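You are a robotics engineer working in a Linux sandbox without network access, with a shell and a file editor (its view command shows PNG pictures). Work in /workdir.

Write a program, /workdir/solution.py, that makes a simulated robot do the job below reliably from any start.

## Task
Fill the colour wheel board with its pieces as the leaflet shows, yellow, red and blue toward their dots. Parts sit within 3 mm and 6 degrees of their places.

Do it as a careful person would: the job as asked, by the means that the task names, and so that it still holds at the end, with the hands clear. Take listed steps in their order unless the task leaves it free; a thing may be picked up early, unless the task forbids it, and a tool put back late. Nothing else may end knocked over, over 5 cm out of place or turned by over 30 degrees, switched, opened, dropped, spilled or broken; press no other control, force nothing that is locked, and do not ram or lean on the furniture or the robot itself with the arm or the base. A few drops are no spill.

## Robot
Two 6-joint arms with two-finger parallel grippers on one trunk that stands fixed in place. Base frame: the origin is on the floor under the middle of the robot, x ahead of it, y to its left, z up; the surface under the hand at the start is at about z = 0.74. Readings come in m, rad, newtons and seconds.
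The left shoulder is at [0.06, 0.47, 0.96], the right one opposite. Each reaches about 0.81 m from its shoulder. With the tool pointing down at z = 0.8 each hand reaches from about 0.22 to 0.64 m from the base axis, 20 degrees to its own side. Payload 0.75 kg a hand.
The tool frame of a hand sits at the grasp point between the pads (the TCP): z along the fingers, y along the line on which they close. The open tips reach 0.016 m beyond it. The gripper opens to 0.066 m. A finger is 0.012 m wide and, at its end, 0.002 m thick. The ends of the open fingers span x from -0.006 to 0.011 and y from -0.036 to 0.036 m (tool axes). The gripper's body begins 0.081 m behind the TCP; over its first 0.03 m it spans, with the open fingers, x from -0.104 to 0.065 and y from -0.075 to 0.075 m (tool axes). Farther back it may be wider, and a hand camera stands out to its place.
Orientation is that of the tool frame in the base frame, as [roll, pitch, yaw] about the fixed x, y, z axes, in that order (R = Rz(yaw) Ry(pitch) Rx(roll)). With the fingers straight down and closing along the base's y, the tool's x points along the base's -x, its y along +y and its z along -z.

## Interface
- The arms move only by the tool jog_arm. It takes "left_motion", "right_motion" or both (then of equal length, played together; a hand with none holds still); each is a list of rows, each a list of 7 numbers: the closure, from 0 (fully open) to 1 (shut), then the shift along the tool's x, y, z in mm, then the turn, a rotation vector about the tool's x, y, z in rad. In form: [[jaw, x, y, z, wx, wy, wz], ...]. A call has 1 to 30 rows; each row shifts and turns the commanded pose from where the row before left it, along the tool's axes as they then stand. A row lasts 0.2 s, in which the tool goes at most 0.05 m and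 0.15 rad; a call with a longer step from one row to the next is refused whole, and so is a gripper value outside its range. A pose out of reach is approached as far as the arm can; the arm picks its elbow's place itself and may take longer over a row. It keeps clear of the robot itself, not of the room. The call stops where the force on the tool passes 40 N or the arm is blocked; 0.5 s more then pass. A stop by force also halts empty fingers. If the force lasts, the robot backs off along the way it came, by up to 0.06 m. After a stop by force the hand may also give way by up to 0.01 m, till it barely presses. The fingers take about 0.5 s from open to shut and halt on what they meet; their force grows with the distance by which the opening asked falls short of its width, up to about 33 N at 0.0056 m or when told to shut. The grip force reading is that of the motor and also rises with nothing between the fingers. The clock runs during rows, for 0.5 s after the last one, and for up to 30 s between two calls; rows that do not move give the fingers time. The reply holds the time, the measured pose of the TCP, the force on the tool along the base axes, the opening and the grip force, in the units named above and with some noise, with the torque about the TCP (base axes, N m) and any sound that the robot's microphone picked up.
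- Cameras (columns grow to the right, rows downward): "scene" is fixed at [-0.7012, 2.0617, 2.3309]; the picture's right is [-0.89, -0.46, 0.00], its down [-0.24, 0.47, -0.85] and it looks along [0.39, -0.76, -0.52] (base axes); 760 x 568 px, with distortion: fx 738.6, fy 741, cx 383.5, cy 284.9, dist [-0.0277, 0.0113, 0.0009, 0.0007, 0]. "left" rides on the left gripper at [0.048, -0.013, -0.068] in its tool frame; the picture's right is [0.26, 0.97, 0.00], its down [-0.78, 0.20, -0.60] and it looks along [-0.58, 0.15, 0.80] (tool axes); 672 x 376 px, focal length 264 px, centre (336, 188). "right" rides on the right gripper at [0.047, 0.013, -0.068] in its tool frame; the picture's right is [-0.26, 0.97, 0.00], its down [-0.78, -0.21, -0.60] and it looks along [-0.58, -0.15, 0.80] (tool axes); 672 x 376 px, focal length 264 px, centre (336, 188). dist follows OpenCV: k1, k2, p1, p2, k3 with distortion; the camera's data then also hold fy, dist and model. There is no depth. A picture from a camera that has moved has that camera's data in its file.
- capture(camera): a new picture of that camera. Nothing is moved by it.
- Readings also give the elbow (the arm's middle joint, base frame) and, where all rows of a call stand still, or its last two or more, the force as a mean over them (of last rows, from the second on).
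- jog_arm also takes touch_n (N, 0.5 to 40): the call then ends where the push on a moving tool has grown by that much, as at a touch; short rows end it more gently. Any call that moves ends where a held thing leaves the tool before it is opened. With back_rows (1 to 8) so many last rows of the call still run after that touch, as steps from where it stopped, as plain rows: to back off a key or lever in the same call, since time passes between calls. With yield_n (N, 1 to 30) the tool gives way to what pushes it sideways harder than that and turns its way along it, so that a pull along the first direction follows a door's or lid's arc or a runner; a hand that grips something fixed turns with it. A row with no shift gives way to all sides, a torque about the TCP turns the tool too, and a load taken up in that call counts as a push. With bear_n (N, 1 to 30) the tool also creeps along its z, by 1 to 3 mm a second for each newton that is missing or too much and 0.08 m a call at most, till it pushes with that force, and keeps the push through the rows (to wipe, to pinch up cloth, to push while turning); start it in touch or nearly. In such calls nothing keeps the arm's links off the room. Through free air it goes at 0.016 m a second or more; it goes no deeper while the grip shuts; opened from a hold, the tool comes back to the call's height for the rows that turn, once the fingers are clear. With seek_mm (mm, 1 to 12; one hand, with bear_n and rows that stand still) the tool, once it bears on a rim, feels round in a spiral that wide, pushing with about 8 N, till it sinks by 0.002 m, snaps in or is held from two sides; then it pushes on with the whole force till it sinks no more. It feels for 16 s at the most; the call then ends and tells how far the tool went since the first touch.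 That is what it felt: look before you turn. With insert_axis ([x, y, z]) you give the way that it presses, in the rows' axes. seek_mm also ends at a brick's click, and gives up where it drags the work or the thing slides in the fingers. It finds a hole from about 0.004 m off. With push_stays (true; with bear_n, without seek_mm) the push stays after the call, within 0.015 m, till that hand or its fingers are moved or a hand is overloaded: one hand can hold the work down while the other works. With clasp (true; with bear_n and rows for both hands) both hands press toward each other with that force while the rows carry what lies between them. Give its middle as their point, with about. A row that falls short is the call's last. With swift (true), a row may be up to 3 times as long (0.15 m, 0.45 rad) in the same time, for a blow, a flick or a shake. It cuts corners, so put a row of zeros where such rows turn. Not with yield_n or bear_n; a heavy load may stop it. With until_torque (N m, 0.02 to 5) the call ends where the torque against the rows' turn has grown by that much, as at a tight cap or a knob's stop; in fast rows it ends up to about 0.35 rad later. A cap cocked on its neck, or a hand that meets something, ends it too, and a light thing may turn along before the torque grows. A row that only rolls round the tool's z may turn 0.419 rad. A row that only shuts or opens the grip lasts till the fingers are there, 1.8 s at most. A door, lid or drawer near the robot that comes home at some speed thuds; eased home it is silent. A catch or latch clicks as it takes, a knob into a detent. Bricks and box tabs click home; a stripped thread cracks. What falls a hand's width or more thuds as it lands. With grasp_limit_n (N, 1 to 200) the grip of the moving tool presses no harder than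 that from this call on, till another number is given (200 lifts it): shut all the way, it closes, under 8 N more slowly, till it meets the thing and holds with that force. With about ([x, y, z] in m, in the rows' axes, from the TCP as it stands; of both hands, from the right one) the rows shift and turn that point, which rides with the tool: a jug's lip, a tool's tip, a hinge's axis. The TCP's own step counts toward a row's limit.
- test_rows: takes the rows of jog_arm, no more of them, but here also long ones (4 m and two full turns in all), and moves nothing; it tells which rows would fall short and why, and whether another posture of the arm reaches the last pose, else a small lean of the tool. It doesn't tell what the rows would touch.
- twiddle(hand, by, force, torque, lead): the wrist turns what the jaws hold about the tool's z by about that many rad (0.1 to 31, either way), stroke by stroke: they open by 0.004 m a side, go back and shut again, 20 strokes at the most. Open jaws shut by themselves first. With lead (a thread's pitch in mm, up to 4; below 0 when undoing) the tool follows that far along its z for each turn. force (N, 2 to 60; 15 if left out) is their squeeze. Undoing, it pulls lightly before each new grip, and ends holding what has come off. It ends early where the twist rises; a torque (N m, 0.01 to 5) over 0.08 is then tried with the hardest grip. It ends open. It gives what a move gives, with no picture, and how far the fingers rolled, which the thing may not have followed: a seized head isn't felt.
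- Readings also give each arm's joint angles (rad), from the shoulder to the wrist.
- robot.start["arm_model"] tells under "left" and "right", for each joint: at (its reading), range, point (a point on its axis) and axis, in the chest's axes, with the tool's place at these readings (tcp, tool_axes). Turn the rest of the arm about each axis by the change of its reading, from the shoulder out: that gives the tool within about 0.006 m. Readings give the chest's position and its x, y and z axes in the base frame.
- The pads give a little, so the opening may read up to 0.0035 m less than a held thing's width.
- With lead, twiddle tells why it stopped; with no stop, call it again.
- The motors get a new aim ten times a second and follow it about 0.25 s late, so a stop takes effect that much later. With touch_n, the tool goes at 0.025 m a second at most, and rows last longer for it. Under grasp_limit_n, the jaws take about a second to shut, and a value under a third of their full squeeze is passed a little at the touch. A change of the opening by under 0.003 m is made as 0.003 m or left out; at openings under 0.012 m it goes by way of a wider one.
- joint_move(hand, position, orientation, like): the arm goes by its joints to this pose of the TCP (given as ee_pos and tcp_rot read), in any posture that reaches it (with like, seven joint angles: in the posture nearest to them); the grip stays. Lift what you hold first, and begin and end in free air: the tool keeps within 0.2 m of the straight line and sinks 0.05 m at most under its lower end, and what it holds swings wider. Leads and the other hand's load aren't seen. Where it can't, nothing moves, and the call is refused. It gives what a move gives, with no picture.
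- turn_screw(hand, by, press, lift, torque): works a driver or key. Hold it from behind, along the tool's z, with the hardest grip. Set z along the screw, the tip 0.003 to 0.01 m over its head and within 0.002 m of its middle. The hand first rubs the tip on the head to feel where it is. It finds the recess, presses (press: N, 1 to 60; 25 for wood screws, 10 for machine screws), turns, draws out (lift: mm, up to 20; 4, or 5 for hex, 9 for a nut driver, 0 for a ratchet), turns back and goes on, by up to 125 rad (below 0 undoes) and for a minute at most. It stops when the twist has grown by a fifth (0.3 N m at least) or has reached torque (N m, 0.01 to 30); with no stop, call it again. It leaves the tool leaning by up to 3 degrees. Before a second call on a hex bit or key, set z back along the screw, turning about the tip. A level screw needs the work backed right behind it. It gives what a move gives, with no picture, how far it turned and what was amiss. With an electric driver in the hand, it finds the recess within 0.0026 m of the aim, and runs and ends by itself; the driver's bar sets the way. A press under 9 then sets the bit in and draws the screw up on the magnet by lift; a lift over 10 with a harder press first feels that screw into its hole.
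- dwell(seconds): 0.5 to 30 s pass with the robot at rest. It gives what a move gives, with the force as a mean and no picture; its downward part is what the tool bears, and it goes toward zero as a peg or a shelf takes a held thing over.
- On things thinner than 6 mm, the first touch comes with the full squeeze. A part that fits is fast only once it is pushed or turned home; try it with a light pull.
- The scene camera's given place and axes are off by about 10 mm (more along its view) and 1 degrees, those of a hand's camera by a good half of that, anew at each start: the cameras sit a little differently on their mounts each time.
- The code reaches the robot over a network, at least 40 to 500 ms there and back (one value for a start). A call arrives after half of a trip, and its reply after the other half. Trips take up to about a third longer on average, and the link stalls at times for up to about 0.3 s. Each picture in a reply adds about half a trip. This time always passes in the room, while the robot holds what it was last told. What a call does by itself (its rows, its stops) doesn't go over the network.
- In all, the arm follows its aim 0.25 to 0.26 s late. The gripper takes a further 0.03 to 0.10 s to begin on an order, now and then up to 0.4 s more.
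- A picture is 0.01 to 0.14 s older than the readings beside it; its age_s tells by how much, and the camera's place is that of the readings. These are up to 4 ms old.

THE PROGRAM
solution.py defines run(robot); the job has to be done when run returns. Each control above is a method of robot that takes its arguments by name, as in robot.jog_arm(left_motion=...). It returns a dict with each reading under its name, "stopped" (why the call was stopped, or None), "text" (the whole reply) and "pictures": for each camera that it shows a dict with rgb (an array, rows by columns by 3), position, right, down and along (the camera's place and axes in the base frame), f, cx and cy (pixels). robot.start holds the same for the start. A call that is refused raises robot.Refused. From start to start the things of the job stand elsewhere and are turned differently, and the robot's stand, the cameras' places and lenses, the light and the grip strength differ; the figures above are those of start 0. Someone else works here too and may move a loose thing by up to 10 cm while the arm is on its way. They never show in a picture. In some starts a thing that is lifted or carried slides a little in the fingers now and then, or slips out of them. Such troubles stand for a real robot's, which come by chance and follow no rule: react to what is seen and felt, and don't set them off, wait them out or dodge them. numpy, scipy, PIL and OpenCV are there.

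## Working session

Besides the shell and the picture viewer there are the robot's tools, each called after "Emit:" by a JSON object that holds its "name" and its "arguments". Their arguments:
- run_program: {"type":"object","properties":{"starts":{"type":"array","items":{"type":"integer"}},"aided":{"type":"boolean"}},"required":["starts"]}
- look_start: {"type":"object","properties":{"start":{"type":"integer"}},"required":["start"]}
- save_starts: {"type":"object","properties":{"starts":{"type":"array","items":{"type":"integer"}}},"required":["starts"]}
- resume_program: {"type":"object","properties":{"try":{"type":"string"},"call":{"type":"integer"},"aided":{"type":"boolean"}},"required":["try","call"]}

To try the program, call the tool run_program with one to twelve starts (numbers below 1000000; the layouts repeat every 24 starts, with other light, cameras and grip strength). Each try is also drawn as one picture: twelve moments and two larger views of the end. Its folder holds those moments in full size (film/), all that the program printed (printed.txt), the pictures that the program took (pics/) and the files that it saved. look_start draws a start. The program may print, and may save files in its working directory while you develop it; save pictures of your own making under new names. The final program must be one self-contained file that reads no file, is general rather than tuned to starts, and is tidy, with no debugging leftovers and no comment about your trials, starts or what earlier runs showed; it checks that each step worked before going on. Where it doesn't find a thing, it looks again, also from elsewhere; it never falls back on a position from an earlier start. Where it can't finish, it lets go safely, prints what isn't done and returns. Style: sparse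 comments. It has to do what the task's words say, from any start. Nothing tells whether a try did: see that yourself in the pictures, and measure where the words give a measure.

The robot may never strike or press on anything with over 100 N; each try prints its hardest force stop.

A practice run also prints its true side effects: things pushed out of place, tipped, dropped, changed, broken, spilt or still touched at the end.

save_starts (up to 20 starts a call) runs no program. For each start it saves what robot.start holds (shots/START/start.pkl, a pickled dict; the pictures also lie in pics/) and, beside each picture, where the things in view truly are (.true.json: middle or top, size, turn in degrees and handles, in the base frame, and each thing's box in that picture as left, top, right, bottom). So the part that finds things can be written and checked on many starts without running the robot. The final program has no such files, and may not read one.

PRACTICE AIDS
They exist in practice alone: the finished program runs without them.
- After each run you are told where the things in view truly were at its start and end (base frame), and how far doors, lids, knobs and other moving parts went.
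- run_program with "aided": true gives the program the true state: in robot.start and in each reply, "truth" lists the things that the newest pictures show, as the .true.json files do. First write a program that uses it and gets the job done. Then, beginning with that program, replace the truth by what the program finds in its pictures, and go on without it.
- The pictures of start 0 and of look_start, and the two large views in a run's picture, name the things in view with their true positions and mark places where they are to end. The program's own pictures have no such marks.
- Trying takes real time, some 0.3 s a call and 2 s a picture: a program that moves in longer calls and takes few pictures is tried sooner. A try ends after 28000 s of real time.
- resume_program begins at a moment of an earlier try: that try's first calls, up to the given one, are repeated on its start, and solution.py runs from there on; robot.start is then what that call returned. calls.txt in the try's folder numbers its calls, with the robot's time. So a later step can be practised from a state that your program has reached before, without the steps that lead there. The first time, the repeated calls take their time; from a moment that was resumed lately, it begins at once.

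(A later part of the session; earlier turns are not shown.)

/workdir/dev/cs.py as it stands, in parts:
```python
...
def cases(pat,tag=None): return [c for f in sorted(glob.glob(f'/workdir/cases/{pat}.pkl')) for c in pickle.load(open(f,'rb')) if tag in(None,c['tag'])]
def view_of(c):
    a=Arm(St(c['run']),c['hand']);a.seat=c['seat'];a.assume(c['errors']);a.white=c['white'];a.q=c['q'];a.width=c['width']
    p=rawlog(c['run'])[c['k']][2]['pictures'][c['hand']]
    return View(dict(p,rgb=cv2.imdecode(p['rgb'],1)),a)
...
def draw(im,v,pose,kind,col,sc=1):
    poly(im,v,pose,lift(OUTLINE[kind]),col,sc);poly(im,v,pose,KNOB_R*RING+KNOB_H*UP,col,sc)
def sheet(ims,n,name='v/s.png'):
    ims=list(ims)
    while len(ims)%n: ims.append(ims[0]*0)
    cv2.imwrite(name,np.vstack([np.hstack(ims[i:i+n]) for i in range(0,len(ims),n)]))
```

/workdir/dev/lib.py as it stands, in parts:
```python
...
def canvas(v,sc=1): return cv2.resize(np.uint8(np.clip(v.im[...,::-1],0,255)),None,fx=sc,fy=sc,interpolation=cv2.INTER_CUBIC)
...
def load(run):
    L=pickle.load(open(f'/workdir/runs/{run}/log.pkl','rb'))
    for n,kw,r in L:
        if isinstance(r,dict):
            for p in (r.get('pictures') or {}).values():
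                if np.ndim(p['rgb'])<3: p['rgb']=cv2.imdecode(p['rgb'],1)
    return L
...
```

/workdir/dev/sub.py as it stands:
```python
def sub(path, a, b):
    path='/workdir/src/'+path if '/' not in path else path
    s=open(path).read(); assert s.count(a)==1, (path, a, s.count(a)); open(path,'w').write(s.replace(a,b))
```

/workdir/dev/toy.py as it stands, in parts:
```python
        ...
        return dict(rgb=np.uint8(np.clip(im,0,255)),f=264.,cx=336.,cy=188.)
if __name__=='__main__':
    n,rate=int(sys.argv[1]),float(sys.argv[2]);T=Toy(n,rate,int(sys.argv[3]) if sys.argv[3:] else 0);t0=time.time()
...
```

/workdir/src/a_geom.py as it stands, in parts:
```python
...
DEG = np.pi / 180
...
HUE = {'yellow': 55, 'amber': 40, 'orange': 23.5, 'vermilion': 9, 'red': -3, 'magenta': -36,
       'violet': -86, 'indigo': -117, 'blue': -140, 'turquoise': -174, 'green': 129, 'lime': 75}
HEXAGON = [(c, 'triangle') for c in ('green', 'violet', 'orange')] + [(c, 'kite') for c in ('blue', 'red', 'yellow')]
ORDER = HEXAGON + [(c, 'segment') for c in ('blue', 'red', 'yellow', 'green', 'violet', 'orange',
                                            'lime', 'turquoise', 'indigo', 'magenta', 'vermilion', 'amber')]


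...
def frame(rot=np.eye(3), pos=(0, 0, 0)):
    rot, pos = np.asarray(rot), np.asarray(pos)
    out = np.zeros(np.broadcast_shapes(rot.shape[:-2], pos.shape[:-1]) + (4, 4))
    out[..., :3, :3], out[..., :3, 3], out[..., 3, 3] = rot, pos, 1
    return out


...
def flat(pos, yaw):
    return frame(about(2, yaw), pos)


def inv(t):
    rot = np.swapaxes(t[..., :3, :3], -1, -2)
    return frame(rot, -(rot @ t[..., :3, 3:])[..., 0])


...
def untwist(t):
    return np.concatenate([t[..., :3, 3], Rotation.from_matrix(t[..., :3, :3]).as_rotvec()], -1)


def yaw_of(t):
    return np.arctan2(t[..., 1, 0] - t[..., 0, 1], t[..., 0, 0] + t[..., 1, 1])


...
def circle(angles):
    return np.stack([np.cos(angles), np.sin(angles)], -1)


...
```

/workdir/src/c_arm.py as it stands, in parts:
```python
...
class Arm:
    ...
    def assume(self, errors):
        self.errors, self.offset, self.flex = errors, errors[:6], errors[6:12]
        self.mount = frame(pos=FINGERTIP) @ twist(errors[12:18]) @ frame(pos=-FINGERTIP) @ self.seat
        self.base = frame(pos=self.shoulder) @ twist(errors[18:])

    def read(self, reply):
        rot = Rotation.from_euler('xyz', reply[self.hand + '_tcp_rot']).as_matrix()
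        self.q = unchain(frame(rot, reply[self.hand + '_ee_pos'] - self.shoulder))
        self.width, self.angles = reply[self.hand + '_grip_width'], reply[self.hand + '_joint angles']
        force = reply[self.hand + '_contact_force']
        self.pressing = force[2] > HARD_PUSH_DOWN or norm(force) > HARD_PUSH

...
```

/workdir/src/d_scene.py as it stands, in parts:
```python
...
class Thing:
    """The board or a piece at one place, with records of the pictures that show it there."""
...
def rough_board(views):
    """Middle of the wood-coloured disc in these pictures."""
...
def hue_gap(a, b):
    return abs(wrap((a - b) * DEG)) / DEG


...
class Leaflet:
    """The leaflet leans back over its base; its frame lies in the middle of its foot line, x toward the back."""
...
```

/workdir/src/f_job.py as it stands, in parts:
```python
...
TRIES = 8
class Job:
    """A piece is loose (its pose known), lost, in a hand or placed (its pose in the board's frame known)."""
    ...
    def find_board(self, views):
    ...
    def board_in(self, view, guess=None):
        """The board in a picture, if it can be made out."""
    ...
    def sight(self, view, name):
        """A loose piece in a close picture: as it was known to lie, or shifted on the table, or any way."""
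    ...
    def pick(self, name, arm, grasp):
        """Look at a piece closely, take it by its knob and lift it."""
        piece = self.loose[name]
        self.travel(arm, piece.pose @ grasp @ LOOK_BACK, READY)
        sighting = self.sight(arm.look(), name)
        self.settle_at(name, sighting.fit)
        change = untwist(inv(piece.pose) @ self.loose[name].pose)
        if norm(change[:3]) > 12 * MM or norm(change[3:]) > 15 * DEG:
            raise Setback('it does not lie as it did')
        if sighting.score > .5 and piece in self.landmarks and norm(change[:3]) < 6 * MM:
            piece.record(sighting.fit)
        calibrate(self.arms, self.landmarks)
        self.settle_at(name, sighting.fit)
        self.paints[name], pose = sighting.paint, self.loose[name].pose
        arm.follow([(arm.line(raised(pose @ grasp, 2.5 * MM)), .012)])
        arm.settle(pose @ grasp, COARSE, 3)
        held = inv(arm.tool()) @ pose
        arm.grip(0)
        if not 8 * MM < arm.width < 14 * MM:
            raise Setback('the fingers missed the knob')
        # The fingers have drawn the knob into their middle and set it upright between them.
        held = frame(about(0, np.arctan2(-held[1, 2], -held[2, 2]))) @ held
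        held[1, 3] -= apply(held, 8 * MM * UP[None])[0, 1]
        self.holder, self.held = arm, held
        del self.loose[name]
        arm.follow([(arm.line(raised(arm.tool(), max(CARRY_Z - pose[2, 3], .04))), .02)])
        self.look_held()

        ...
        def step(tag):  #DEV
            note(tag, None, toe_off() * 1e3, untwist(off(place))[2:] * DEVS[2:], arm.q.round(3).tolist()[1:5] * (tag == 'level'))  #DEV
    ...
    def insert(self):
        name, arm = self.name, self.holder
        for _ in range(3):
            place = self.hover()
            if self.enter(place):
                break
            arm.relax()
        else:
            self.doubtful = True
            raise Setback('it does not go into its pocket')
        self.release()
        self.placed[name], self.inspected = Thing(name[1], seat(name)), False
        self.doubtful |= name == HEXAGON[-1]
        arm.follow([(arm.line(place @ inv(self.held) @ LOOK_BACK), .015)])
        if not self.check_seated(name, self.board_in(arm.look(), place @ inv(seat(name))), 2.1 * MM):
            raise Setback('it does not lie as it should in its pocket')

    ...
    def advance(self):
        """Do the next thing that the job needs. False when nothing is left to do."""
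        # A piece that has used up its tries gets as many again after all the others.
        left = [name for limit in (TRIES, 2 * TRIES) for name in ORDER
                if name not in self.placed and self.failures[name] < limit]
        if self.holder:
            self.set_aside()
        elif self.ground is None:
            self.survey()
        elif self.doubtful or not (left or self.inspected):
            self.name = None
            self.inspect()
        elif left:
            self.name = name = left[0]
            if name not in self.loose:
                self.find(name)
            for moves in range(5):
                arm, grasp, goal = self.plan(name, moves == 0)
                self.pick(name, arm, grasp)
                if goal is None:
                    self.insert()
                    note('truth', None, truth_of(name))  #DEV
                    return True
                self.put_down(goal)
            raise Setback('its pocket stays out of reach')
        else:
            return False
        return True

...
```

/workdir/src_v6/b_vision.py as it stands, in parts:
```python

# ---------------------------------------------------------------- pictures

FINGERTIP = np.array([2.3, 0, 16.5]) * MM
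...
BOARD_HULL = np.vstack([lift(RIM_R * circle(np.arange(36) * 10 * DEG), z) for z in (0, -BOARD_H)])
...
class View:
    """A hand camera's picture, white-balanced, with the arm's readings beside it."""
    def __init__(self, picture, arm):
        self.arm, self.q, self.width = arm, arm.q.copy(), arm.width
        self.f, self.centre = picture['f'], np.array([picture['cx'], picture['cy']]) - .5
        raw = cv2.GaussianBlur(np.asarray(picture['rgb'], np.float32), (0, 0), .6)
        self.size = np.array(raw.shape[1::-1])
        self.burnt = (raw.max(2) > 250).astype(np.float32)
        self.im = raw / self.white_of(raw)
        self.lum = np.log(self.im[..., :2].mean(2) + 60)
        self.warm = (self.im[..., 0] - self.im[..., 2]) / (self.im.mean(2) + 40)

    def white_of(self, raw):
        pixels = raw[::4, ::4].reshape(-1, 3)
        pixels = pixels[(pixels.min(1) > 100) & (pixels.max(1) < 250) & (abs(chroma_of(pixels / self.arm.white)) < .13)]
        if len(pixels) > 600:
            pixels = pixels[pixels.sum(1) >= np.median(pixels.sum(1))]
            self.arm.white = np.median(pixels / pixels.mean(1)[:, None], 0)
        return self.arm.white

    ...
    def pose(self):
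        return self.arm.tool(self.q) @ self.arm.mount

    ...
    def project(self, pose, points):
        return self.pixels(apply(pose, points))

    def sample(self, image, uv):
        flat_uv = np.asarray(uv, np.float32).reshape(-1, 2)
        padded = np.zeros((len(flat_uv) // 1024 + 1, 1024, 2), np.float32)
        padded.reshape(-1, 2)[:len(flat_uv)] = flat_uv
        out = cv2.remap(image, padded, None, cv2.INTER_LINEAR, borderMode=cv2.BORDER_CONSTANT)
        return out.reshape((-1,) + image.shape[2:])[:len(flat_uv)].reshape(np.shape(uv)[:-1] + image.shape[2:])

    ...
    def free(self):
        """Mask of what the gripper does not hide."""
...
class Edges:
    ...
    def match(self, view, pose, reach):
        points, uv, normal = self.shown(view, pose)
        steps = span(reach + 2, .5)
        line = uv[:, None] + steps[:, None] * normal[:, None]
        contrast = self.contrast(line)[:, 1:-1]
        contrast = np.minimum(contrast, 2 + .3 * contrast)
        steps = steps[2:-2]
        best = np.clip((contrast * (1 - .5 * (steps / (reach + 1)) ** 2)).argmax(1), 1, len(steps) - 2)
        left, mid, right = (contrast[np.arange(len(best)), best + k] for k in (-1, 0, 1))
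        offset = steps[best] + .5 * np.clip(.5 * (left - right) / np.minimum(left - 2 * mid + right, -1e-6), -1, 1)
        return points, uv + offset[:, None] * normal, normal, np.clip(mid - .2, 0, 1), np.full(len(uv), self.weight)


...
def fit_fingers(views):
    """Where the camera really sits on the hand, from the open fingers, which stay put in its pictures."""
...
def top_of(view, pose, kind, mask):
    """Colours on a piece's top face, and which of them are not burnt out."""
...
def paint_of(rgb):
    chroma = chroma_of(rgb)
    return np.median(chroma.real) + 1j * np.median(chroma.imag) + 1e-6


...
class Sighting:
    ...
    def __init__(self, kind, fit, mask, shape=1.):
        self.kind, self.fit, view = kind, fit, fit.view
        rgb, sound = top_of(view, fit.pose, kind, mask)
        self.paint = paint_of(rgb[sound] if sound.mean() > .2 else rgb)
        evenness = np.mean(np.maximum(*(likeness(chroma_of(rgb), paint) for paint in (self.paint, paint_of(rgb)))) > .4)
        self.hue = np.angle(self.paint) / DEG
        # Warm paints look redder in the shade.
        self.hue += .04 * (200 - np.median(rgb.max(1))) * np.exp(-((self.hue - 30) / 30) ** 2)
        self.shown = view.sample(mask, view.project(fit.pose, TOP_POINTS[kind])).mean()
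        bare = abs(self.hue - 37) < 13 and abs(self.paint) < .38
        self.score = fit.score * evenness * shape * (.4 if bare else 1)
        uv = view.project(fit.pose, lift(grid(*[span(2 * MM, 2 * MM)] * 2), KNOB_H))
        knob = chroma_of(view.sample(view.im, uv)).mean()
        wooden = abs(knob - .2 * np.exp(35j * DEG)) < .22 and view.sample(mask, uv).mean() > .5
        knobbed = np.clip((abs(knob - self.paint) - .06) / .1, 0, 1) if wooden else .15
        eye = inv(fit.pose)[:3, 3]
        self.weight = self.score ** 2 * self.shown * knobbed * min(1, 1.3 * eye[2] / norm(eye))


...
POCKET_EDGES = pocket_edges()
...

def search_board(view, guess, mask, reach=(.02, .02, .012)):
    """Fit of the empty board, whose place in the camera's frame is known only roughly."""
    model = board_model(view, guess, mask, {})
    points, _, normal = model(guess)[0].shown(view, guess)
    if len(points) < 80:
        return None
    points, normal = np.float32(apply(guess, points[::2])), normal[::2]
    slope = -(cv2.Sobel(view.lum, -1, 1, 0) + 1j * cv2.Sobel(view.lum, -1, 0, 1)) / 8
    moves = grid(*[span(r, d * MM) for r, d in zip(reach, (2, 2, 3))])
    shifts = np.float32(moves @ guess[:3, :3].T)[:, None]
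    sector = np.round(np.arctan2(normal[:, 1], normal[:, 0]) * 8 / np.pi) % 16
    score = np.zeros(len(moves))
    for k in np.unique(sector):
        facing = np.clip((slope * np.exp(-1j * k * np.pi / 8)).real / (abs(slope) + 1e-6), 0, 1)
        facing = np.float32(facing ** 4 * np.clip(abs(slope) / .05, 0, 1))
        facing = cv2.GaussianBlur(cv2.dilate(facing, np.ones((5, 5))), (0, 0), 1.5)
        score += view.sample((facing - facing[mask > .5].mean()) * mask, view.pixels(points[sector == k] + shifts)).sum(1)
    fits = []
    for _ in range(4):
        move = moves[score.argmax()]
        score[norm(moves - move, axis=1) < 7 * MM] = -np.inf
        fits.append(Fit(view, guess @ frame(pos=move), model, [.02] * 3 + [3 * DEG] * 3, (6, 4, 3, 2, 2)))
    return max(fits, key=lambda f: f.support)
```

```bash
cd /workdir && cat > dev/surv.py <<'EOF'
"""python dev/surv.py SRC_THAT_RAN SRC_TO_TEST RUN...   replay the survey moves with the first, judge with the second"""
import sys, pickle, cv2, numpy as np, glob, os
def load(d):
    g = {}; exec(''.join(l for f in sorted(glob.glob(f'/workdir/{d}/[a-y]_*.py')) for l in open(f) if not l.rstrip().endswith('#DEV')), g); return g
G = load(sys.argv[1]); globals().update({k: v for k, v in G.items() if not k.startswith('__')})
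np.set_printoptions(suppress=True, linewidth=200, precision=1)
def dec(p): return dict(p, rgb=cv2.imdecode(p['rgb'], 1))
class Ref(Exception): pass
def views_of(run):
    """All survey pictures, with the arms' readings, without replaying the moves."""
    L = pickle.load(open(f'/workdir/runs/{run}/log.pkl', 'rb'))
    last = int([l for l in open(f'/workdir/runs/{run}/notes.txt') if ' survey ' in l][0].split()[0])
    class R:
        Refused = Ref; start = dict(L[0][2], pictures={c: dec(p) for c, p in L[0][2]['pictures'].items()})
        def joint_move(s, **kw): raise Ref()
    job = Job(R()); out = []
    for k in range(1, last + 1):
        name, kw, r = L[k]
        if name == 'capture':
            arm = job.arms[kw['camera'] == 'right']; v = View(dec(r['pictures'][arm.hand]), arm); v.k = k; out.append(v)
        else:
            for arm in job.arms: arm.read(r)
    truth = {t['name']: t for e in L[:last + 1] for t in (e[2].get('truth') or [])} if True else {}
    return job, out, truth, L
def prepare(job, views):
    job.board = Thing('board', flat(rough_board(job.views), 0)); job.landmarks = [job.board]
    close, wide = [], job.views[:2]
    for arm in dict.fromkeys(v.arm for v in views):
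        mine = [v for v in views if v.arm is arm]
        close += mine[:3]; wide += mine[3:]
        arm.seat = inv(fit_fingers([v for v in close + wide if v.arm is arm]).pose @ frame(pos=-FINGERTIP)); arm.assume(arm.errors)
    return close, wide
def overlay(view, pose, text):
    im = np.uint8(np.clip(view.im[..., ::-1], 0, 255)).copy()
    if pose is not None:
        for u in view.project(pose, np.vstack([POCKET_EDGES[0], BOARD_HULL[:36]])): cv2.circle(im, tuple(np.int32(np.clip(u, -999, 9999) * 4)), 3, (255, 0, 0), -1, cv2.LINE_AA, 2)
    cv2.putText(im, text, (5, 370), 0, .7, (0, 0, 255), 2); return im
if __name__ == '__main__':
    for run in sys.argv[2:]:
        job, views, truth, L = views_of(run); close, wide = prepare(job, views)
        seen, sb = {}, G['search_board']
        def spy(view, *a):
            f = sb(view, *a)
            if f and (view not in seen or f.support > seen[view].support): seen[view] = f
            return f
        G['search_board'] = spy
        try: job.find_board(close + wide)
        except Setback as e: print(e)
        G['search_board'] = sb
        print(run, len(job.board.records), job.board.pose[:2, 3] * 1e3, round(yaw_of(job.board.pose) / DEG, 1), ' '.join(f'{v.arm.hand[0]}{f.score:.2f}/{f.support:.0f}' for v, f in seen.items()))
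        ims = [cv2.resize(overlay(v, seen[v].pose if v in seen else None, f'{v.k}{v.arm.hand[0]} {seen[v].score if v in seen else 0:.2f}'), (504, 282), interpolation=cv2.INTER_AREA) for v in close]
        cv2.imwrite('v/a.png', np.vstack([np.hstack(ims[:3]), np.hstack(ims[3:6])]))
        del L
EOF
OMP_NUM_THREADS=1 python dev/surv.py src 024_start2900 018_start50 018_start57 024_start2172; sed -n '/^# -* .*board/,$p' src/b_vision.py >/dev/null; grep -h " survey " runs/01[789]_*/notes.txt | awk '{printf "%s/%s ", $4, $5}'
```

```text
024_start2900 12 [448.2   0.6] 0.1 r0.90/568 r0.90/500 r0.91/609 l0.88/494 l0.91/436 l0.91/583 l0.92/418 r0.89/456 r0.68/224 r0.81/465 l0.91/268 l0.85/447
018_start50 10 [496.4  -3.7] -0.7 l0.90/543 l0.87/484 l0.92/596 r0.85/534 r0.82/449 r0.85/543 l0.88/466 r0.83/316 l0.84/591 r0.71/475
018_start57 8 [501.5  -1.9] 0.1 l0.75/447 l0.79/434 l0.80/503 r0.46/271 r0.35/166 r0.69/476 l0.72/397 r0.74/323 l0.75/549 r0.58/426
024_start2172 4 [512.9  45.9] -0.6 r0.64/430 r0.63/394 r0.58/343 l0.46/301 l0.48/251 l0.52/342 l0.46/191 r0.60/262 l0.33/143 l0.51/360
0/10 0/9 0/10 0/10 0/10 0/11 0/10 0/9 0/10 0/10 0/10 0/9 0/12 0/10 0/10 0/9 0/10 0/10 0/11 0/10 0/12 0/10 0/11 
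```

View /workdir/v/a.png

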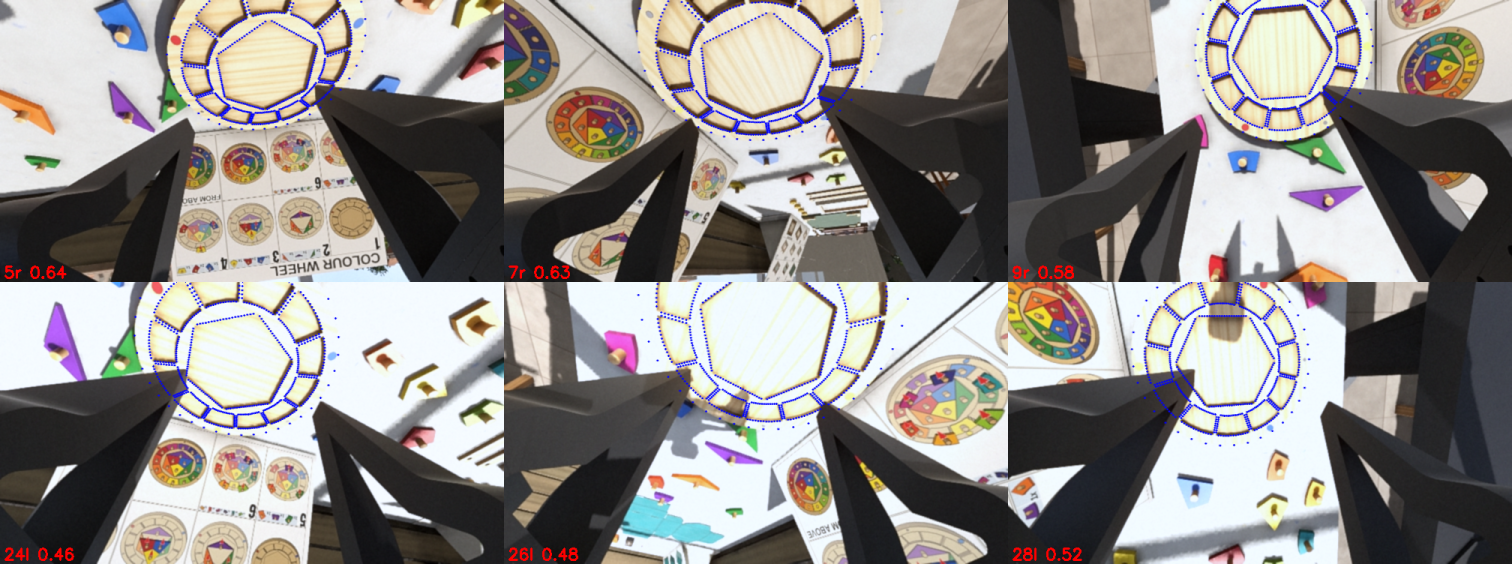

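```bash
cd /workdir && sed -n '/def sight/,/sigma = /p' src/f_job.py; grep -n -A6 "^def hue_gap" src/d_scene.py; sed -n '/^def fit_seated/,/^$/p' src/b_vision.py; sed -n 41,60p dev/dump.py; ls dev cases | tr '\n' ' '; grep -B1 "SETBACK" runs/024_start2172/notes.txt | grep -v "^--" | cut -c1-120 | tail -12; grep " board " runs/024_start2172/notes.txt | awk '{printf "%s:%s ", $1, substr($3,1,4)}'
```

```text
    def sight(self, view, name):
        """A loose piece in a close picture: as it was known to lie, or shifted on the table, or any way."""
        piece, kind, mask = self.loose[name], name[1], view.free()
        start, others = inv(view.pose) @ piece.pose, [p for n, p in self.standing().items() if n != name]

        def merit(sighting):
            pose = sighting.fit.world
            alone = all(apart(pose, other.pose) > .012 or abs(pose - other.pose)[2, 3] > .005 for other in others)
            alike = sighting.kind == kind and hue_gap(sighting.hue, self.hues[name]) < 20
            return sighting.score * (alone and alike and sighting.shown > .4)

        sigma = [4 * MM] * 3 + [DEG + lean_of(piece.pose) / 2] * 2 + [5 * DEG]
92:def hue_gap(a, b):
93-    return abs(wrap((a - b) * DEG)) / DEG
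94-
95-
96-def gather(sightings):
97-    """The pieces that these sightings show, each with its paint, its hue and the weight of its evidence."""
98-    groups, pieces = [], []
def fit_seated(view, kind, place, paint, mask):
    """The piece near this place as if flat in its pocket, as if lying any way, and how much more speaks for the first."""
    fits = [fit_piece(view, kind, place, mask, [MM, MM, .1 * MM, .1 * DEG, .1 * DEG, DEG], (8, 6, 4, 3, 2, 2), thick)
            for thick in (THICK - POCKET, THICK)]
    sunk = Sighting(kind, max(fits, key=lambda f: f.score), mask)
    right = abs(np.angle(sunk.paint / paint)) < 20 * DEG
    free = search_piece(view, kind, sunk.paint if right and sunk.score > .2 else paint, mask, place @ shift(0, 0, 3 * MM),
                        np.diag([4 * MM] * 3 + [7 * DEG] * 3))
    pose = inv(place) @ free.fit.pose
    heights = apply(pose, lift(OUTLINE[kind]))[:, 2]
    # A level triangle can only be held up by the walls on its outer side.
    afloat = kind == 'triangle' and np.ptp(heights) < 3.5 * MM and pose[0, 3] < 1.5 * MM
    perched = heights.min() > -3 * MM and heights.max() > 4.5 * MM and not afloat
    proof = sunk.score * right - max(.4, perched * (free.score - .1))
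    note('seated', None, proof, sunk.score, untwist(inv(place) @ sunk.fit.pose)[[0, 1, 5]] * (1e3, 1e3, 57), free.score, untwist(inv(place) @ free.fit.pose) * DEVS)  #DEV
    return sunk, free, proof

J=Job(R)
try: J.work()
except End as e: print('end',e)
print(RUN,R.k,len(L),len(C))
pickle.dump(C,open(f'cases/{RUN}.pkl','wb'))
import resource; print('MB', resource.getrusage(0).ru_maxrss//1024)
cases: 013_start0.pkl 013_start14.pkl 013_start18.pkl 013_start21.pkl 013_start5.pkl 013_start6.pkl 017_start22.pkl 019_start67.pkl  dev: _all.py a1.py a2.py a3.py a4.py a5.py b1.pkl b1.py b2.py b3.py b4.py c1.pkl c1.py cap.py cs.py dev_aim.py dump.py en.py end.py f0.py f1.py fake.py fault.py final_v5.py fits_012_start0.pkl fits_012_start22.pkl fl.py forces.py fz.py g1.pkl g1.py g2.py g3.py geo0.py geo1.pkl geo1.py h1.py h10.py h11.py h12.py h2.py h3.py h4.py h5.py h6.py h7.py h8.py h9.py hx.py k1.py k2.py k3.py k4.py keys.py kin.py leaf.py lib.py m1.py mem.py p0.py p1.py p2.pkl p2.py p3.py p4.py p5.py p6.py p7.py post.py r1.py r2.py r3.py r4.py s1.py s2.py seq.py sl.py sub.py surv.py sv.py sv2.py t1.py t10.py t10_011_start0.pkl t10_011_start12.pkl t11.py t12.py t13.py t14.py t2.pkl t2.py t3.py t4.py t5.py t6.py t7.py t8.py t9.py toy.py trunk.py trunk2.py vis0.py x_land.py x_main.py x_pull.py x_step.py x_survey.py x_sync.py z_log.py 72 pick 0.81/151 2 True 0 23.53 [ 1.9 -1.7  7.4 -0.2  0.3  0.1]
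72 SETBACK ('green', 'triangle') it is not where it was
158 pick 0.67/129 1 True 0.2691 5.067 [ 1.1 -1.6  1.3 -0.3 -0.5  0.1]
158 SETBACK ('orange', 'triangle') it is not where it was
357 seated -0.2436 0.2296 [ 0.8  0.3 -0.2] 0.5732 [ 0.3  0.7 11.3 -6.5  2.5 -0.9]
357 SETBACK ('yellow', 'segment') it does not lie as it should in its pocket
359 pick 0.64/101 1 True 0.6367 -3.577 [  3.5  -2.3  -5.2  -2.2 -18.7  -3.8]
359 SETBACK ('yellow', 'segment') it does not lie as it did
445 pick 0.77/97 2 True 0.3091 6.084 [ 0.7  1.  -0.6 -0.4  0.1  0.6]
445 SETBACK ('orange', 'segment') it is not where it was
602 pick 0.65/95 1 True 0 21.21 [ 1.  -0.7 -1.2  0.3 -0.2  0. ]
602 SETBACK ('amber', 'segment') it is not where it was
87:0.44 89:0.56 106:0.37 127:0.59 129:0.59 144:0.59 169:0.50 171:0.52 189:0.48 191:0.60 193:0.71 203:0.59 205:0.55 221:0.49 232:0.51 234:0.57 251:0.49 260:0.58 262:0.67 276:0.52 282:0.54 282:0.46 282:0.50 292:0.51 294:0.58 304:0.59 313:0.57 315:0.61 325:0.50 336:0.69 338:0.67 351:0.56 353:0.36 355:0.55 357:0.57 369:0.77 371:0.62 382:0.64 406:0.39 408:0.48 420:0.56 430:0.62 432:0.56 442:0.57 461:0.50 463:0.41 473:0.55 482:0.49 484:0.50 493:0.53 502:0.47 504:0.45 517:0.54 526:0.49 528:0.52 541:0.55 553:0.60 555:0.64 564:0.56 573:0.55 575:0.56 587:0.59 616:0.92 618:0.64 626:0.63 633:0.55 633:0.60 633:0.53 635:0.54 637:0.48 639:0.54 641:0.52 643:0.55 645:0.55 647:0.57 649:0.48 
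```

```bash
cd /workdir && OMP_NUM_THREADS=1 python dev/dump.py 024_start2172 src_v6 && OMP_NUM_THREADS=1 python - <<'EOF'
import sys; sys.path.insert(0, 'dev')
from sub import sub
sub('b_vision.py', """        self.im = raw / self.white_of(raw)
""", """        self.blank = cv2.erode(self.burnt * (raw.min(2) > 170), np.ones((3, 3)))
        self.im = raw / self.white_of(raw)
""")
sub('b_vision.py', """        return points, uv + offset[:, None] * normal, normal, np.clip(mid - .2, 0, 1), np.full(len(uv), self.weight)
""", """        found = uv + offset[:, None] * normal
        # Where the picture is burnt out, a missing edge says little.
        return points, found, normal, np.clip(mid - .2, 0, 1), self.weight * (1 - .7 * view.sample(view.blank, found))
""")
sub('b_vision.py', """        self.paint = paint_of(rgb[sound] if sound.mean() > .2 else rgb)
""", """        self.burnt = sound.mean() < .2
        self.paint = paint_of(rgb if self.burnt else rgb[sound])
""")
sub('f_job.py', "hue_gap(sighting.hue, self.hues[name]) < 20\n            return", "hue_gap(sighting.hue, self.hues[name]) < (35 if sighting.burnt else 20)\n            return")
sub('f_job.py', """        self.paints[name], pose = sighting.paint, self.loose[name].pose
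""", """        if not sighting.burnt:
            self.paints[name] = sighting.paint
        pose = self.loose[name].pose
""")
EOF
cat dev/cs.py | head -30; sed -n '/^def fit_held/,/^$/p' src/b_vision.py; OMP_NUM_THREADS=1 python dev/surv.py src 024_start2900 018_start57 024_start2172
```

```text
Green triangle: it is not where it was.
Green triangle: it is not where it was.
Green triangle: it is not where it was.
Orange triangle: it is not where it was.
Yellow segment: it does not lie as it should in its pocket.
Yellow segment: it does not lie as it did.
Orange segment: it is not where it was.
Amber segment: it is not where it was.
024_start2172 649 651 222
MB 365
from lib import *
import copy,functools,os
@functools.lru_cache(8)
def rawlog(run): return pickle.load(open(f'/workdir/runs/{run}/log.pkl','rb'))
class St:
    Refused=Refused
    def __init__(s,run): s.start=rawlog(run)[0][2]
    def joint_move(s,**k): raise Refused()
def cases(pat,tag=None): return [c for f in sorted(glob.glob(f'/workdir/cases/{pat}.pkl')) for c in pickle.load(open(f,'rb')) if tag in(None,c['tag'])]
def view_of(c):
    a=Arm(St(c['run']),c['hand']);a.seat=c['seat'];a.assume(c['errors']);a.white=c['white'];a.q=c['q'];a.width=c['width']
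    p=rawlog(c['run'])[c['k']][2]['pictures'][c['hand']]
    return View(dict(p,rgb=cv2.imdecode(p['rgb'],1)),a)
def arm_of(c):
    a=Arm(St(c['run']),c['hand']);a.seat=c['seat'];a.assume(c['errors']);a.q=c['q'];a.width=c['width'];return a
CEN={'segment':-1.1,'kite':5.85,'triangle':5.75}
def tr(c,name=None):
    return c['truth'].get(' '.join(name or c['name']))
def vs_truth(c,world,name=None):
    name=name or c['name'];t=tr(c,name)
    if not t: return None
    cen=apply(world,np.array([[CEN[name[1]]*MM,0,3.5*MM]]))[0]
    d=world[:3,:3].T@(cen-t['centre'])*1e3
    return np.r_[d,wrap(np.arctan2(world[1,0],world[0,0])-(t['yaw']+90)*DEG)/DEG,lean_of(world)/DEG-t['tilt']]
def draw(im,v,pose,kind,col,sc=1):
    poly(im,v,pose,lift(OUTLINE[kind]),col,sc);poly(im,v,pose,KNOB_R*RING+KNOB_H*UP,col,sc)
def sheet(ims,n,name='v/s.png'):
    ims=list(ims)
    while len(ims)%n: ims.append(ims[0]*0)
    cv2.imwrite(name,np.vstack([np.hstack(ims[i:i+n]) for i in range(0,len(ims),n)]))
def fit_held(view, kind, paint, guess):
    """The piece in the fingers; guess is its pose in the tool's frame."""
    mask, start = view.free(), inv(view.arm.mount) @ guess
    across = guess[1, :3]
    along = np.cross(across, UP)
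    axes = np.array([across, along, np.cross(along, across)])
    motion = np.block([[axes, np.zeros((3, 3))], [np.cross(8 * MM * UP, axes), axes]])
    spread = motion * np.array([.15 * MM, MM, .7 * MM, .7 * DEG, .25 * DEG, 2 * DEG])[:, None]
    firmness = 2 * np.linalg.inv(spread.T @ spread)
    near = Sighting(kind, fit_piece(view, kind, start, mask, firmness, (12, 9, 6, 4, 3, 2.5, 2.5)), mask)
    if near.score > .65:
        return near
    paint = near.paint if likeness(near.paint, paint) > .4 else paint
    far = search_piece(view, kind, paint, mask, start, spread * np.array([1, 3, 4, 12, 2, 4])[:, None])
    cover = overlap(view, kind, paint_map(view, paint, mask), np.array([near.fit.pose, far.fit.pose]))
    return far if far.score > near.score + .2 and cover[1] > cover[0] + .35 else near

024_start2900 12 [448.1   0.6] 0.1 r0.90/568 r0.90/500 r0.91/609 l0.88/495 l0.91/436 l0.91/583 l0.92/416 r0.89/456 r0.70/223 r0.81/465 l0.91/268 l0.85/447
018_start57 8 [501.5  -1.9] 0.1 l0.75/447 l0.79/434 l0.80/503 r0.47/269 r0.41/160 r0.70/476 l0.72/398 r0.74/323 l0.75/549 r0.63/421
024_start2172 10 [496.1  58.6] 1.2 r0.65/430 r0.63/393 r0.62/339 l0.58/291 l0.60/248 l0.64/332 l0.58/188 r0.61/262 l0.56/181 l0.59/355
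```

```bash
cd /workdir && cat dev/lib.py | head -8; OMP_NUM_THREADS=1 python - <<'EOF'
import sys; sys.path.insert(0, 'dev')
from sub import sub
sub('b_vision.py', """        found = uv + offset[:, None] * normal
        # Where the picture is burnt out, a missing edge says little.
        return points, found, normal, np.clip(mid - .2, 0, 1), self.weight * (1 - .7 * view.sample(view.blank, found))
""", """        strength = np.clip(mid - .2, 0, 1)
        # Where the picture is burnt out, a missing edge says little.
        weight = self.weight * (1 - .8 * view.sample(view.blank, uv) * (1 - strength))
        return points, uv + offset[:, None] * normal, normal, strength, weight
""")
sub('b_vision.py', "cv2.erode(self.burnt * (raw.min(2) > 170), np.ones((3, 3)))", "self.burnt * (raw.min(2) > 150)")
EOF
OMP_NUM_THREADS=1 python dev/surv.py src 018_start57 024_start2172
cat > dev/gl.py <<'EOF'
import sys; sys.path.insert(0, '/workdir/dev')
from cs import *
class J(Job):
    def __init__(s, c, v):
        s.board = Thing('board', c['board']); s.placed = {n: Thing(n[1], p) for n, p in c['placed'].items()}
        s.loose = {n: Thing(n[1], p) for n, p in c['loose'].items()}; s.hues, s.paints, s.name = c['hues'], c['paints'], c['name']
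        s.holder, s.held = (v.arm, c['held']) if c['held'] is not None else (None, None)
        s.leaflet = Leaflet(s.board)
for run in sys.argv[1:]:
    B, P = [], []
    for c in cases(run):
        if c['tag'] not in ('board', 'pick'): continue
        v = view_of(c); j = J(c, v)
        if c['tag'] == 'board':
            f = j.board_in(v, v.pose @ c['start'])
            B.append((c['score'], f.score if f else 0, norm(untwist(inv(c['pose']) @ f.pose)[:3]) * 1e3 if f else 99))
        else:
            try: s = j.sight(v, c['name']); P.append((c['score'], s.score, norm(untwist(inv(c['pose']) @ s.fit.pose)[:3]) * 1e3)); t = f'{s.score:.2f} burnt {s.burnt}'
            except Setback: t = 'LOST'
            if t == 'LOST' or s.burnt: print(c['k'], c['name'], t, end='; ')
    print('\n', run, 'board old/new/moved', np.percentile(B, [0, 10, 50, 100], axis=0).T.round(2).tolist(), 'pick', np.percentile(P, [0, 10, 50, 100], axis=0).T.round(2).tolist())
EOF
OMP_NUM_THREADS=1 python dev/gl.py 024_start2172 017_start22
```

```text
import sys,glob,pickle,json,time
sys.path.insert(0,'/workdir');sys.path.insert(0,'/workdir/dev')
from mont import mont
exec(compile(''.join(open(f).read() for f in sorted(glob.glob('/workdir/src/[a-y]_*.py'))),'/workdir/dev/_all.py','exec'))
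open('/workdir/dev/_all.py','w').write(''.join(open(f).read() for f in sorted(glob.glob('/workdir/src/[a-y]_*.py'))))
np.set_printoptions(suppress=True,linewidth=200,precision=2)
def picpose(pic): return frame(Rotation.from_matrix(np.stack([pic['right'],pic['down'],pic['along']],1)).as_matrix(),pic['position'])
def canvas(v,sc=1): return cv2.resize(np.uint8(np.clip(v.im[...,::-1],0,255)),None,fx=sc,fy=sc,interpolation=cv2.INTER_CUBIC)
018_start57 8 [501.6  -1.7] 0.1 l0.75/447 l0.79/434 l0.80/502 r0.49/265 r0.44/158 r0.72/468 l0.72/398 r0.76/318 l0.74/549 r0.67/420
024_start2172 10 [496.   58.6] 1.2 r0.69/414 r0.65/389 r0.65/325 l0.66/295 l0.66/240 l0.71/326 l0.64/181 r0.66/253 l0.66/173 l0.67/346Traceback (most recent call last):
  File "/workdir/dev/gl.py", line 18, in <module>
    try: s = j.sight(v, c['name']); P.append((c['score'], s.score, norm(untwist(inv(c['pose']) @ s.fit.pose)[:3]) * 1e3)); t = f'{s.score:.2f} burnt {s.burnt}'
             ~~~~~~~^^^^^^^^^^^^^^
  File "/workdir/dev/_all.py", line 1424, in sight
    self.lose(name, piece.pose[:3, 3])
    ~~~~~~~~~^^^^^^^^^^^^^^^^^^^^^^^^^
  File "/workdir/dev/_all.py", line 1295, in lose
    self.last_seen[name] = lift(where[:2], PIECE_Z)
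    ^^^^^^^^^^^^^^
AttributeError: 'J' object has no attribute 'last_seen'
```

```bash
cd /workdir && sed -i 's/s.leaflet = Leaflet(s.board)/s.leaflet = Leaflet(s.board); s.last_seen = {}/' dev/gl.py && OMP_NUM_THREADS=1 python dev/gl.py 024_start2172 017_start22; grep " pick " runs/024_start2172/notes.txt | awk '{printf "%s:%s/%s ", $1, $6, $7}'
```

```text
58 ('green', 'triangle') LOST; 65 ('green', 'triangle') LOST; 72 ('green', 'triangle') LOST; 146 ('orange', 'triangle') 0.82 burnt True; 158 ('orange', 'triangle') LOST; 196 ('blue', 'kite') 0.81 burnt True; 253 ('yellow', 'kite') 0.38 burnt True; 285 ('blue', 'segment') 0.77 burnt True; 445 ('orange', 'segment') LOST; 454 ('orange', 'segment') 0.68 burnt True; 475 ('lime', 'segment') 0.80 burnt True; 602 ('amber', 'segment') 0.38 burnt True; 606 ('amber', 'segment') 0.75 burnt True; 
 024_start2172 board old/new/moved [[0.36, 0.47, 0.55, 0.92], [0.41, 0.54, 0.61, 0.92], [0.0, 0.01, 0.02, 0.71]] pick [[0.47, 0.64, 0.77, 0.92], [0.38, 0.58, 0.76, 0.92], [0.0, 0.0, 0.0, 6.2]]

 017_start22 board old/new/moved [[0.68, 0.7, 0.81, 0.86], [0.68, 0.71, 0.81, 0.86], [0.0, 0.0, 0.0, 0.02]] pick [[0.63, 0.71, 0.91, 0.94], [0.62, 0.71, 0.91, 0.94], [0.0, 0.0, 0.0, 0.0]]
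43:0.7192/0.2083 58:0/23.55 65:0/23.36 72:0/23.53 79:0.6913/5.784 109:0.8569/1.016 121:0.8119/0.6996 146:0.8197/1.568 158:0.2691/5.067 162:0.337/2.717 196:0.8095/-1.706 224:0.9214/0.3305 253:0.3427/0.2672 285:0.774/-6.915 307:0.7272/-0.3281 328:0.7787/-1.274 359:0.6367/-3.577 361:0.5531/-1.294 385:0.8074/2.955 399:0.7781/16.51 423:0.7432/0.7208 445:0.3091/6.084 454:0.6781/4.141 475:0.7971/-8.264 495:0.7177/-4.644 519:0.6919/4.985 545:0.7857/6.067 566:0.7717/-4.182 590:0.777/-17.36 602:0/21.21 606:0.7486/-1.624 
```

```bash
cd /workdir && cat > dev/gl2.py <<'EOF'
import sys; sys.path.insert(0, '/workdir/dev')
from cs import *
ims = []
for c in cases('024_start2172', 'pick'):
    if c['k'] in (43, 58, 79, 158, 253, 399, 445, 590, 602):
        v = view_of(c); mask = v.free(); rgb, sound = top_of(v, c['pose'], c['name'][1], mask)
        p = paint_of(rgb)
        print(c['k'], c['hand'], c['name'], 'nominal', HUE[c['name'][0]], 'survey', round(c['hues'][c['name']]), 'seen', round(np.angle(p) / DEG), 'sat', round(abs(p), 2), 'rgb', np.median(rgb, 0).round(), 'sound', sound.mean().round(2), 'white', v.arm.white)
        im = canvas(v); draw(im, v, c['pose'], c['name'][1], (0, 0, 255)); ims.append(cv2.resize(im[:220, 170:500], None, fx=.9, fy=.9))
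sheet(ims, 5, 'v/a.png')
EOF
OMP_NUM_THREADS=1 python dev/gl2.py
```

```text
43 right ('green', 'triangle') nominal 129 survey 122 seen 122 sat 0.4 rgb [ 84. 170.  90.] sound 1.0 white [1.04 1.01 0.95]
58 left ('green', 'triangle') nominal 129 survey 122 seen 146 sat 0.43 rgb [40. 95. 64.] sound 1.0 white [1.1  1.01 0.9 ]
79 left ('green', 'triangle') nominal 129 survey 122 seen 128 sat 0.53 rgb [ 74. 190.  93.] sound 1.0 white [1.01 1.01 0.97]
158 right ('orange', 'triangle') nominal 23.5 survey 26 seen 33 sat 0.2 rgb [243. 217. 185.] sound 0.11 white [1.05 1.01 0.94]
253 left ('yellow', 'kite') nominal 55 survey 63 seen 64 sat 0.16 rgb [248. 252. 208.] sound 0.08 white [1.02 1.01 0.97]
399 left ('green', 'segment') nominal 129 survey 121 seen 138 sat 0.35 rgb [130. 222. 160.] sound 1.0 white [1.09 1.01 0.9 ]
445 left ('orange', 'segment') nominal 23.5 survey 28 seen 36 sat 0.34 rgb [248. 211. 143.] sound 0.19 white [1.02 1.01 0.97]
590 left ('amber', 'segment') nominal 40 survey 53 seen 71 sat 0.3 rgb [234. 252. 164.] sound 0.22 white [1.08 1.01 0.9 ]
602 left ('amber', 'segment') nominal 40 survey 53 seen 74 sat 0.22 rgb [235. 252. 187.] sound 0.13 white [1.08 1.01 0.91]
```

View /workdir/v/a.png

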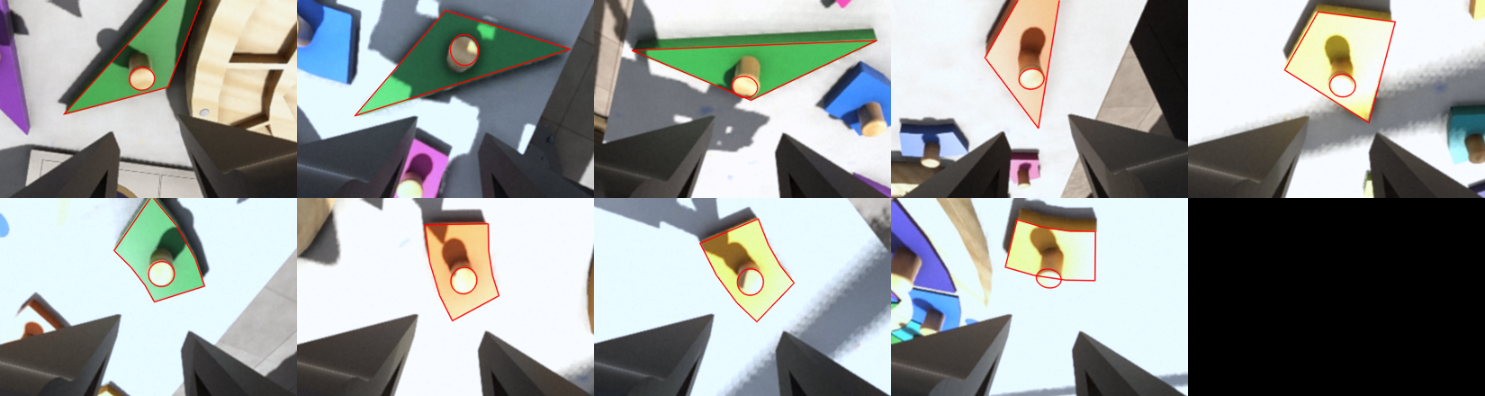

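```bash
cd /workdir && OMP_NUM_THREADS=1 python - <<'EOF'
import sys; sys.path.insert(0, 'dev')
from sub import sub
sub('b_vision.py', """        self.burnt = sound.mean() < .2
        self.paint = paint_of(rgb if self.burnt else rgb[sound])
""", """        self.paint = paint_of(rgb[sound] if sound.mean() > .2 else rgb)
""")
sub('f_job.py', "< (35 if sighting.burnt else 20)\n", "< 30\n")
sub('f_job.py', "        if not sighting.burnt:\n", "        if hue_gap(sighting.hue, self.hues[name]) < 15:\n")
sub('b_vision.py', "right = abs(np.angle(sunk.paint / paint)) < 20 * DEG", "right = abs(np.angle(sunk.paint / paint)) < 30 * DEG")
sub('a_geom.py', """HEXAGON = [(c, 'triangle') for c in ('green', 'violet', 'orange')] + [(c, 'kite') for c in ('blue', 'red', 'yellow')]
ORDER = HEXAGON + [(c, 'segment') for c in ('blue', 'red', 'yellow', 'green', 'violet', 'orange',
                                            'lime', 'turquoise', 'indigo', 'magenta', 'vermilion', 'amber')]
""", """STEPS = [[(colour, kind) for colour in colours.split()] for kind, colours in (
    ('triangle', 'green violet orange'), ('kite', 'blue red yellow'), ('segment', 'blue red yellow'),
    ('segment', 'green violet orange'), ('segment', 'lime turquoise indigo magenta vermilion amber'))]
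HEXAGON, ORDER = STEPS[0] + STEPS[1], sum(STEPS, [])
""")
sub('f_job.py', """        # A piece that has used up its tries gets as many again after all the others.
        left = [name for limit in (TRIES, 2 * TRIES) for name in ORDER
""", """        # A piece that has used up its tries gets as many again after the others of its step.
        left = [name for step in STEPS for limit in (TRIES, 2 * TRIES) for name in step
""")
sub('f_job.py', "self.doubtful |= name == HEXAGON[-1]", "self.doubtful |= set(self.placed) == set(HEXAGON)")
EOF
OMP_NUM_THREADS=1 python dev/gl.py 024_start2172; OMP_NUM_THREADS=1 python - <<'EOF'
import cv2, glob
f = sorted(glob.glob('runs/023_start2779/pics/0[0-1]*_*.png'))
im = cv2.imread('runs/023_start2779/film/02_' + sorted(glob.glob('runs/023_start2779/film/02_*'))[0].split('02_')[-1])
ims = [cv2.rotate(cv2.imread(p), cv2.ROTATE_180) for p in f if 'scene' not in p and '000_' not in p][:1]
cv2.imwrite('v/a.png', cv2.resize(ims[0][:190, 170:470], None, fx=3.5, fy=3.5, interpolation=cv2.INTER_CUBIC))
EOF
ls v | head -30 | tr '\n' ' '
```

```text
a.png b.png c.png o1.txt o2.txt r1.pkl r2.pkl s.png s_tri.png toy21.txt toy3.txt Traceback (most recent call last):
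  File "/workdir/dev/gl.py", line 18, in <module>
    try: s = j.sight(v, c['name']); P.append((c['score'], s.score, norm(untwist(inv(c['pose']) @ s.fit.pose)[:3]) * 1e3)); t = f'{s.score:.2f} burnt {s.burnt}'
                                                                                                                                                      ^^^^^^^
AttributeError: 'Sighting' object has no attribute 'burnt'
```

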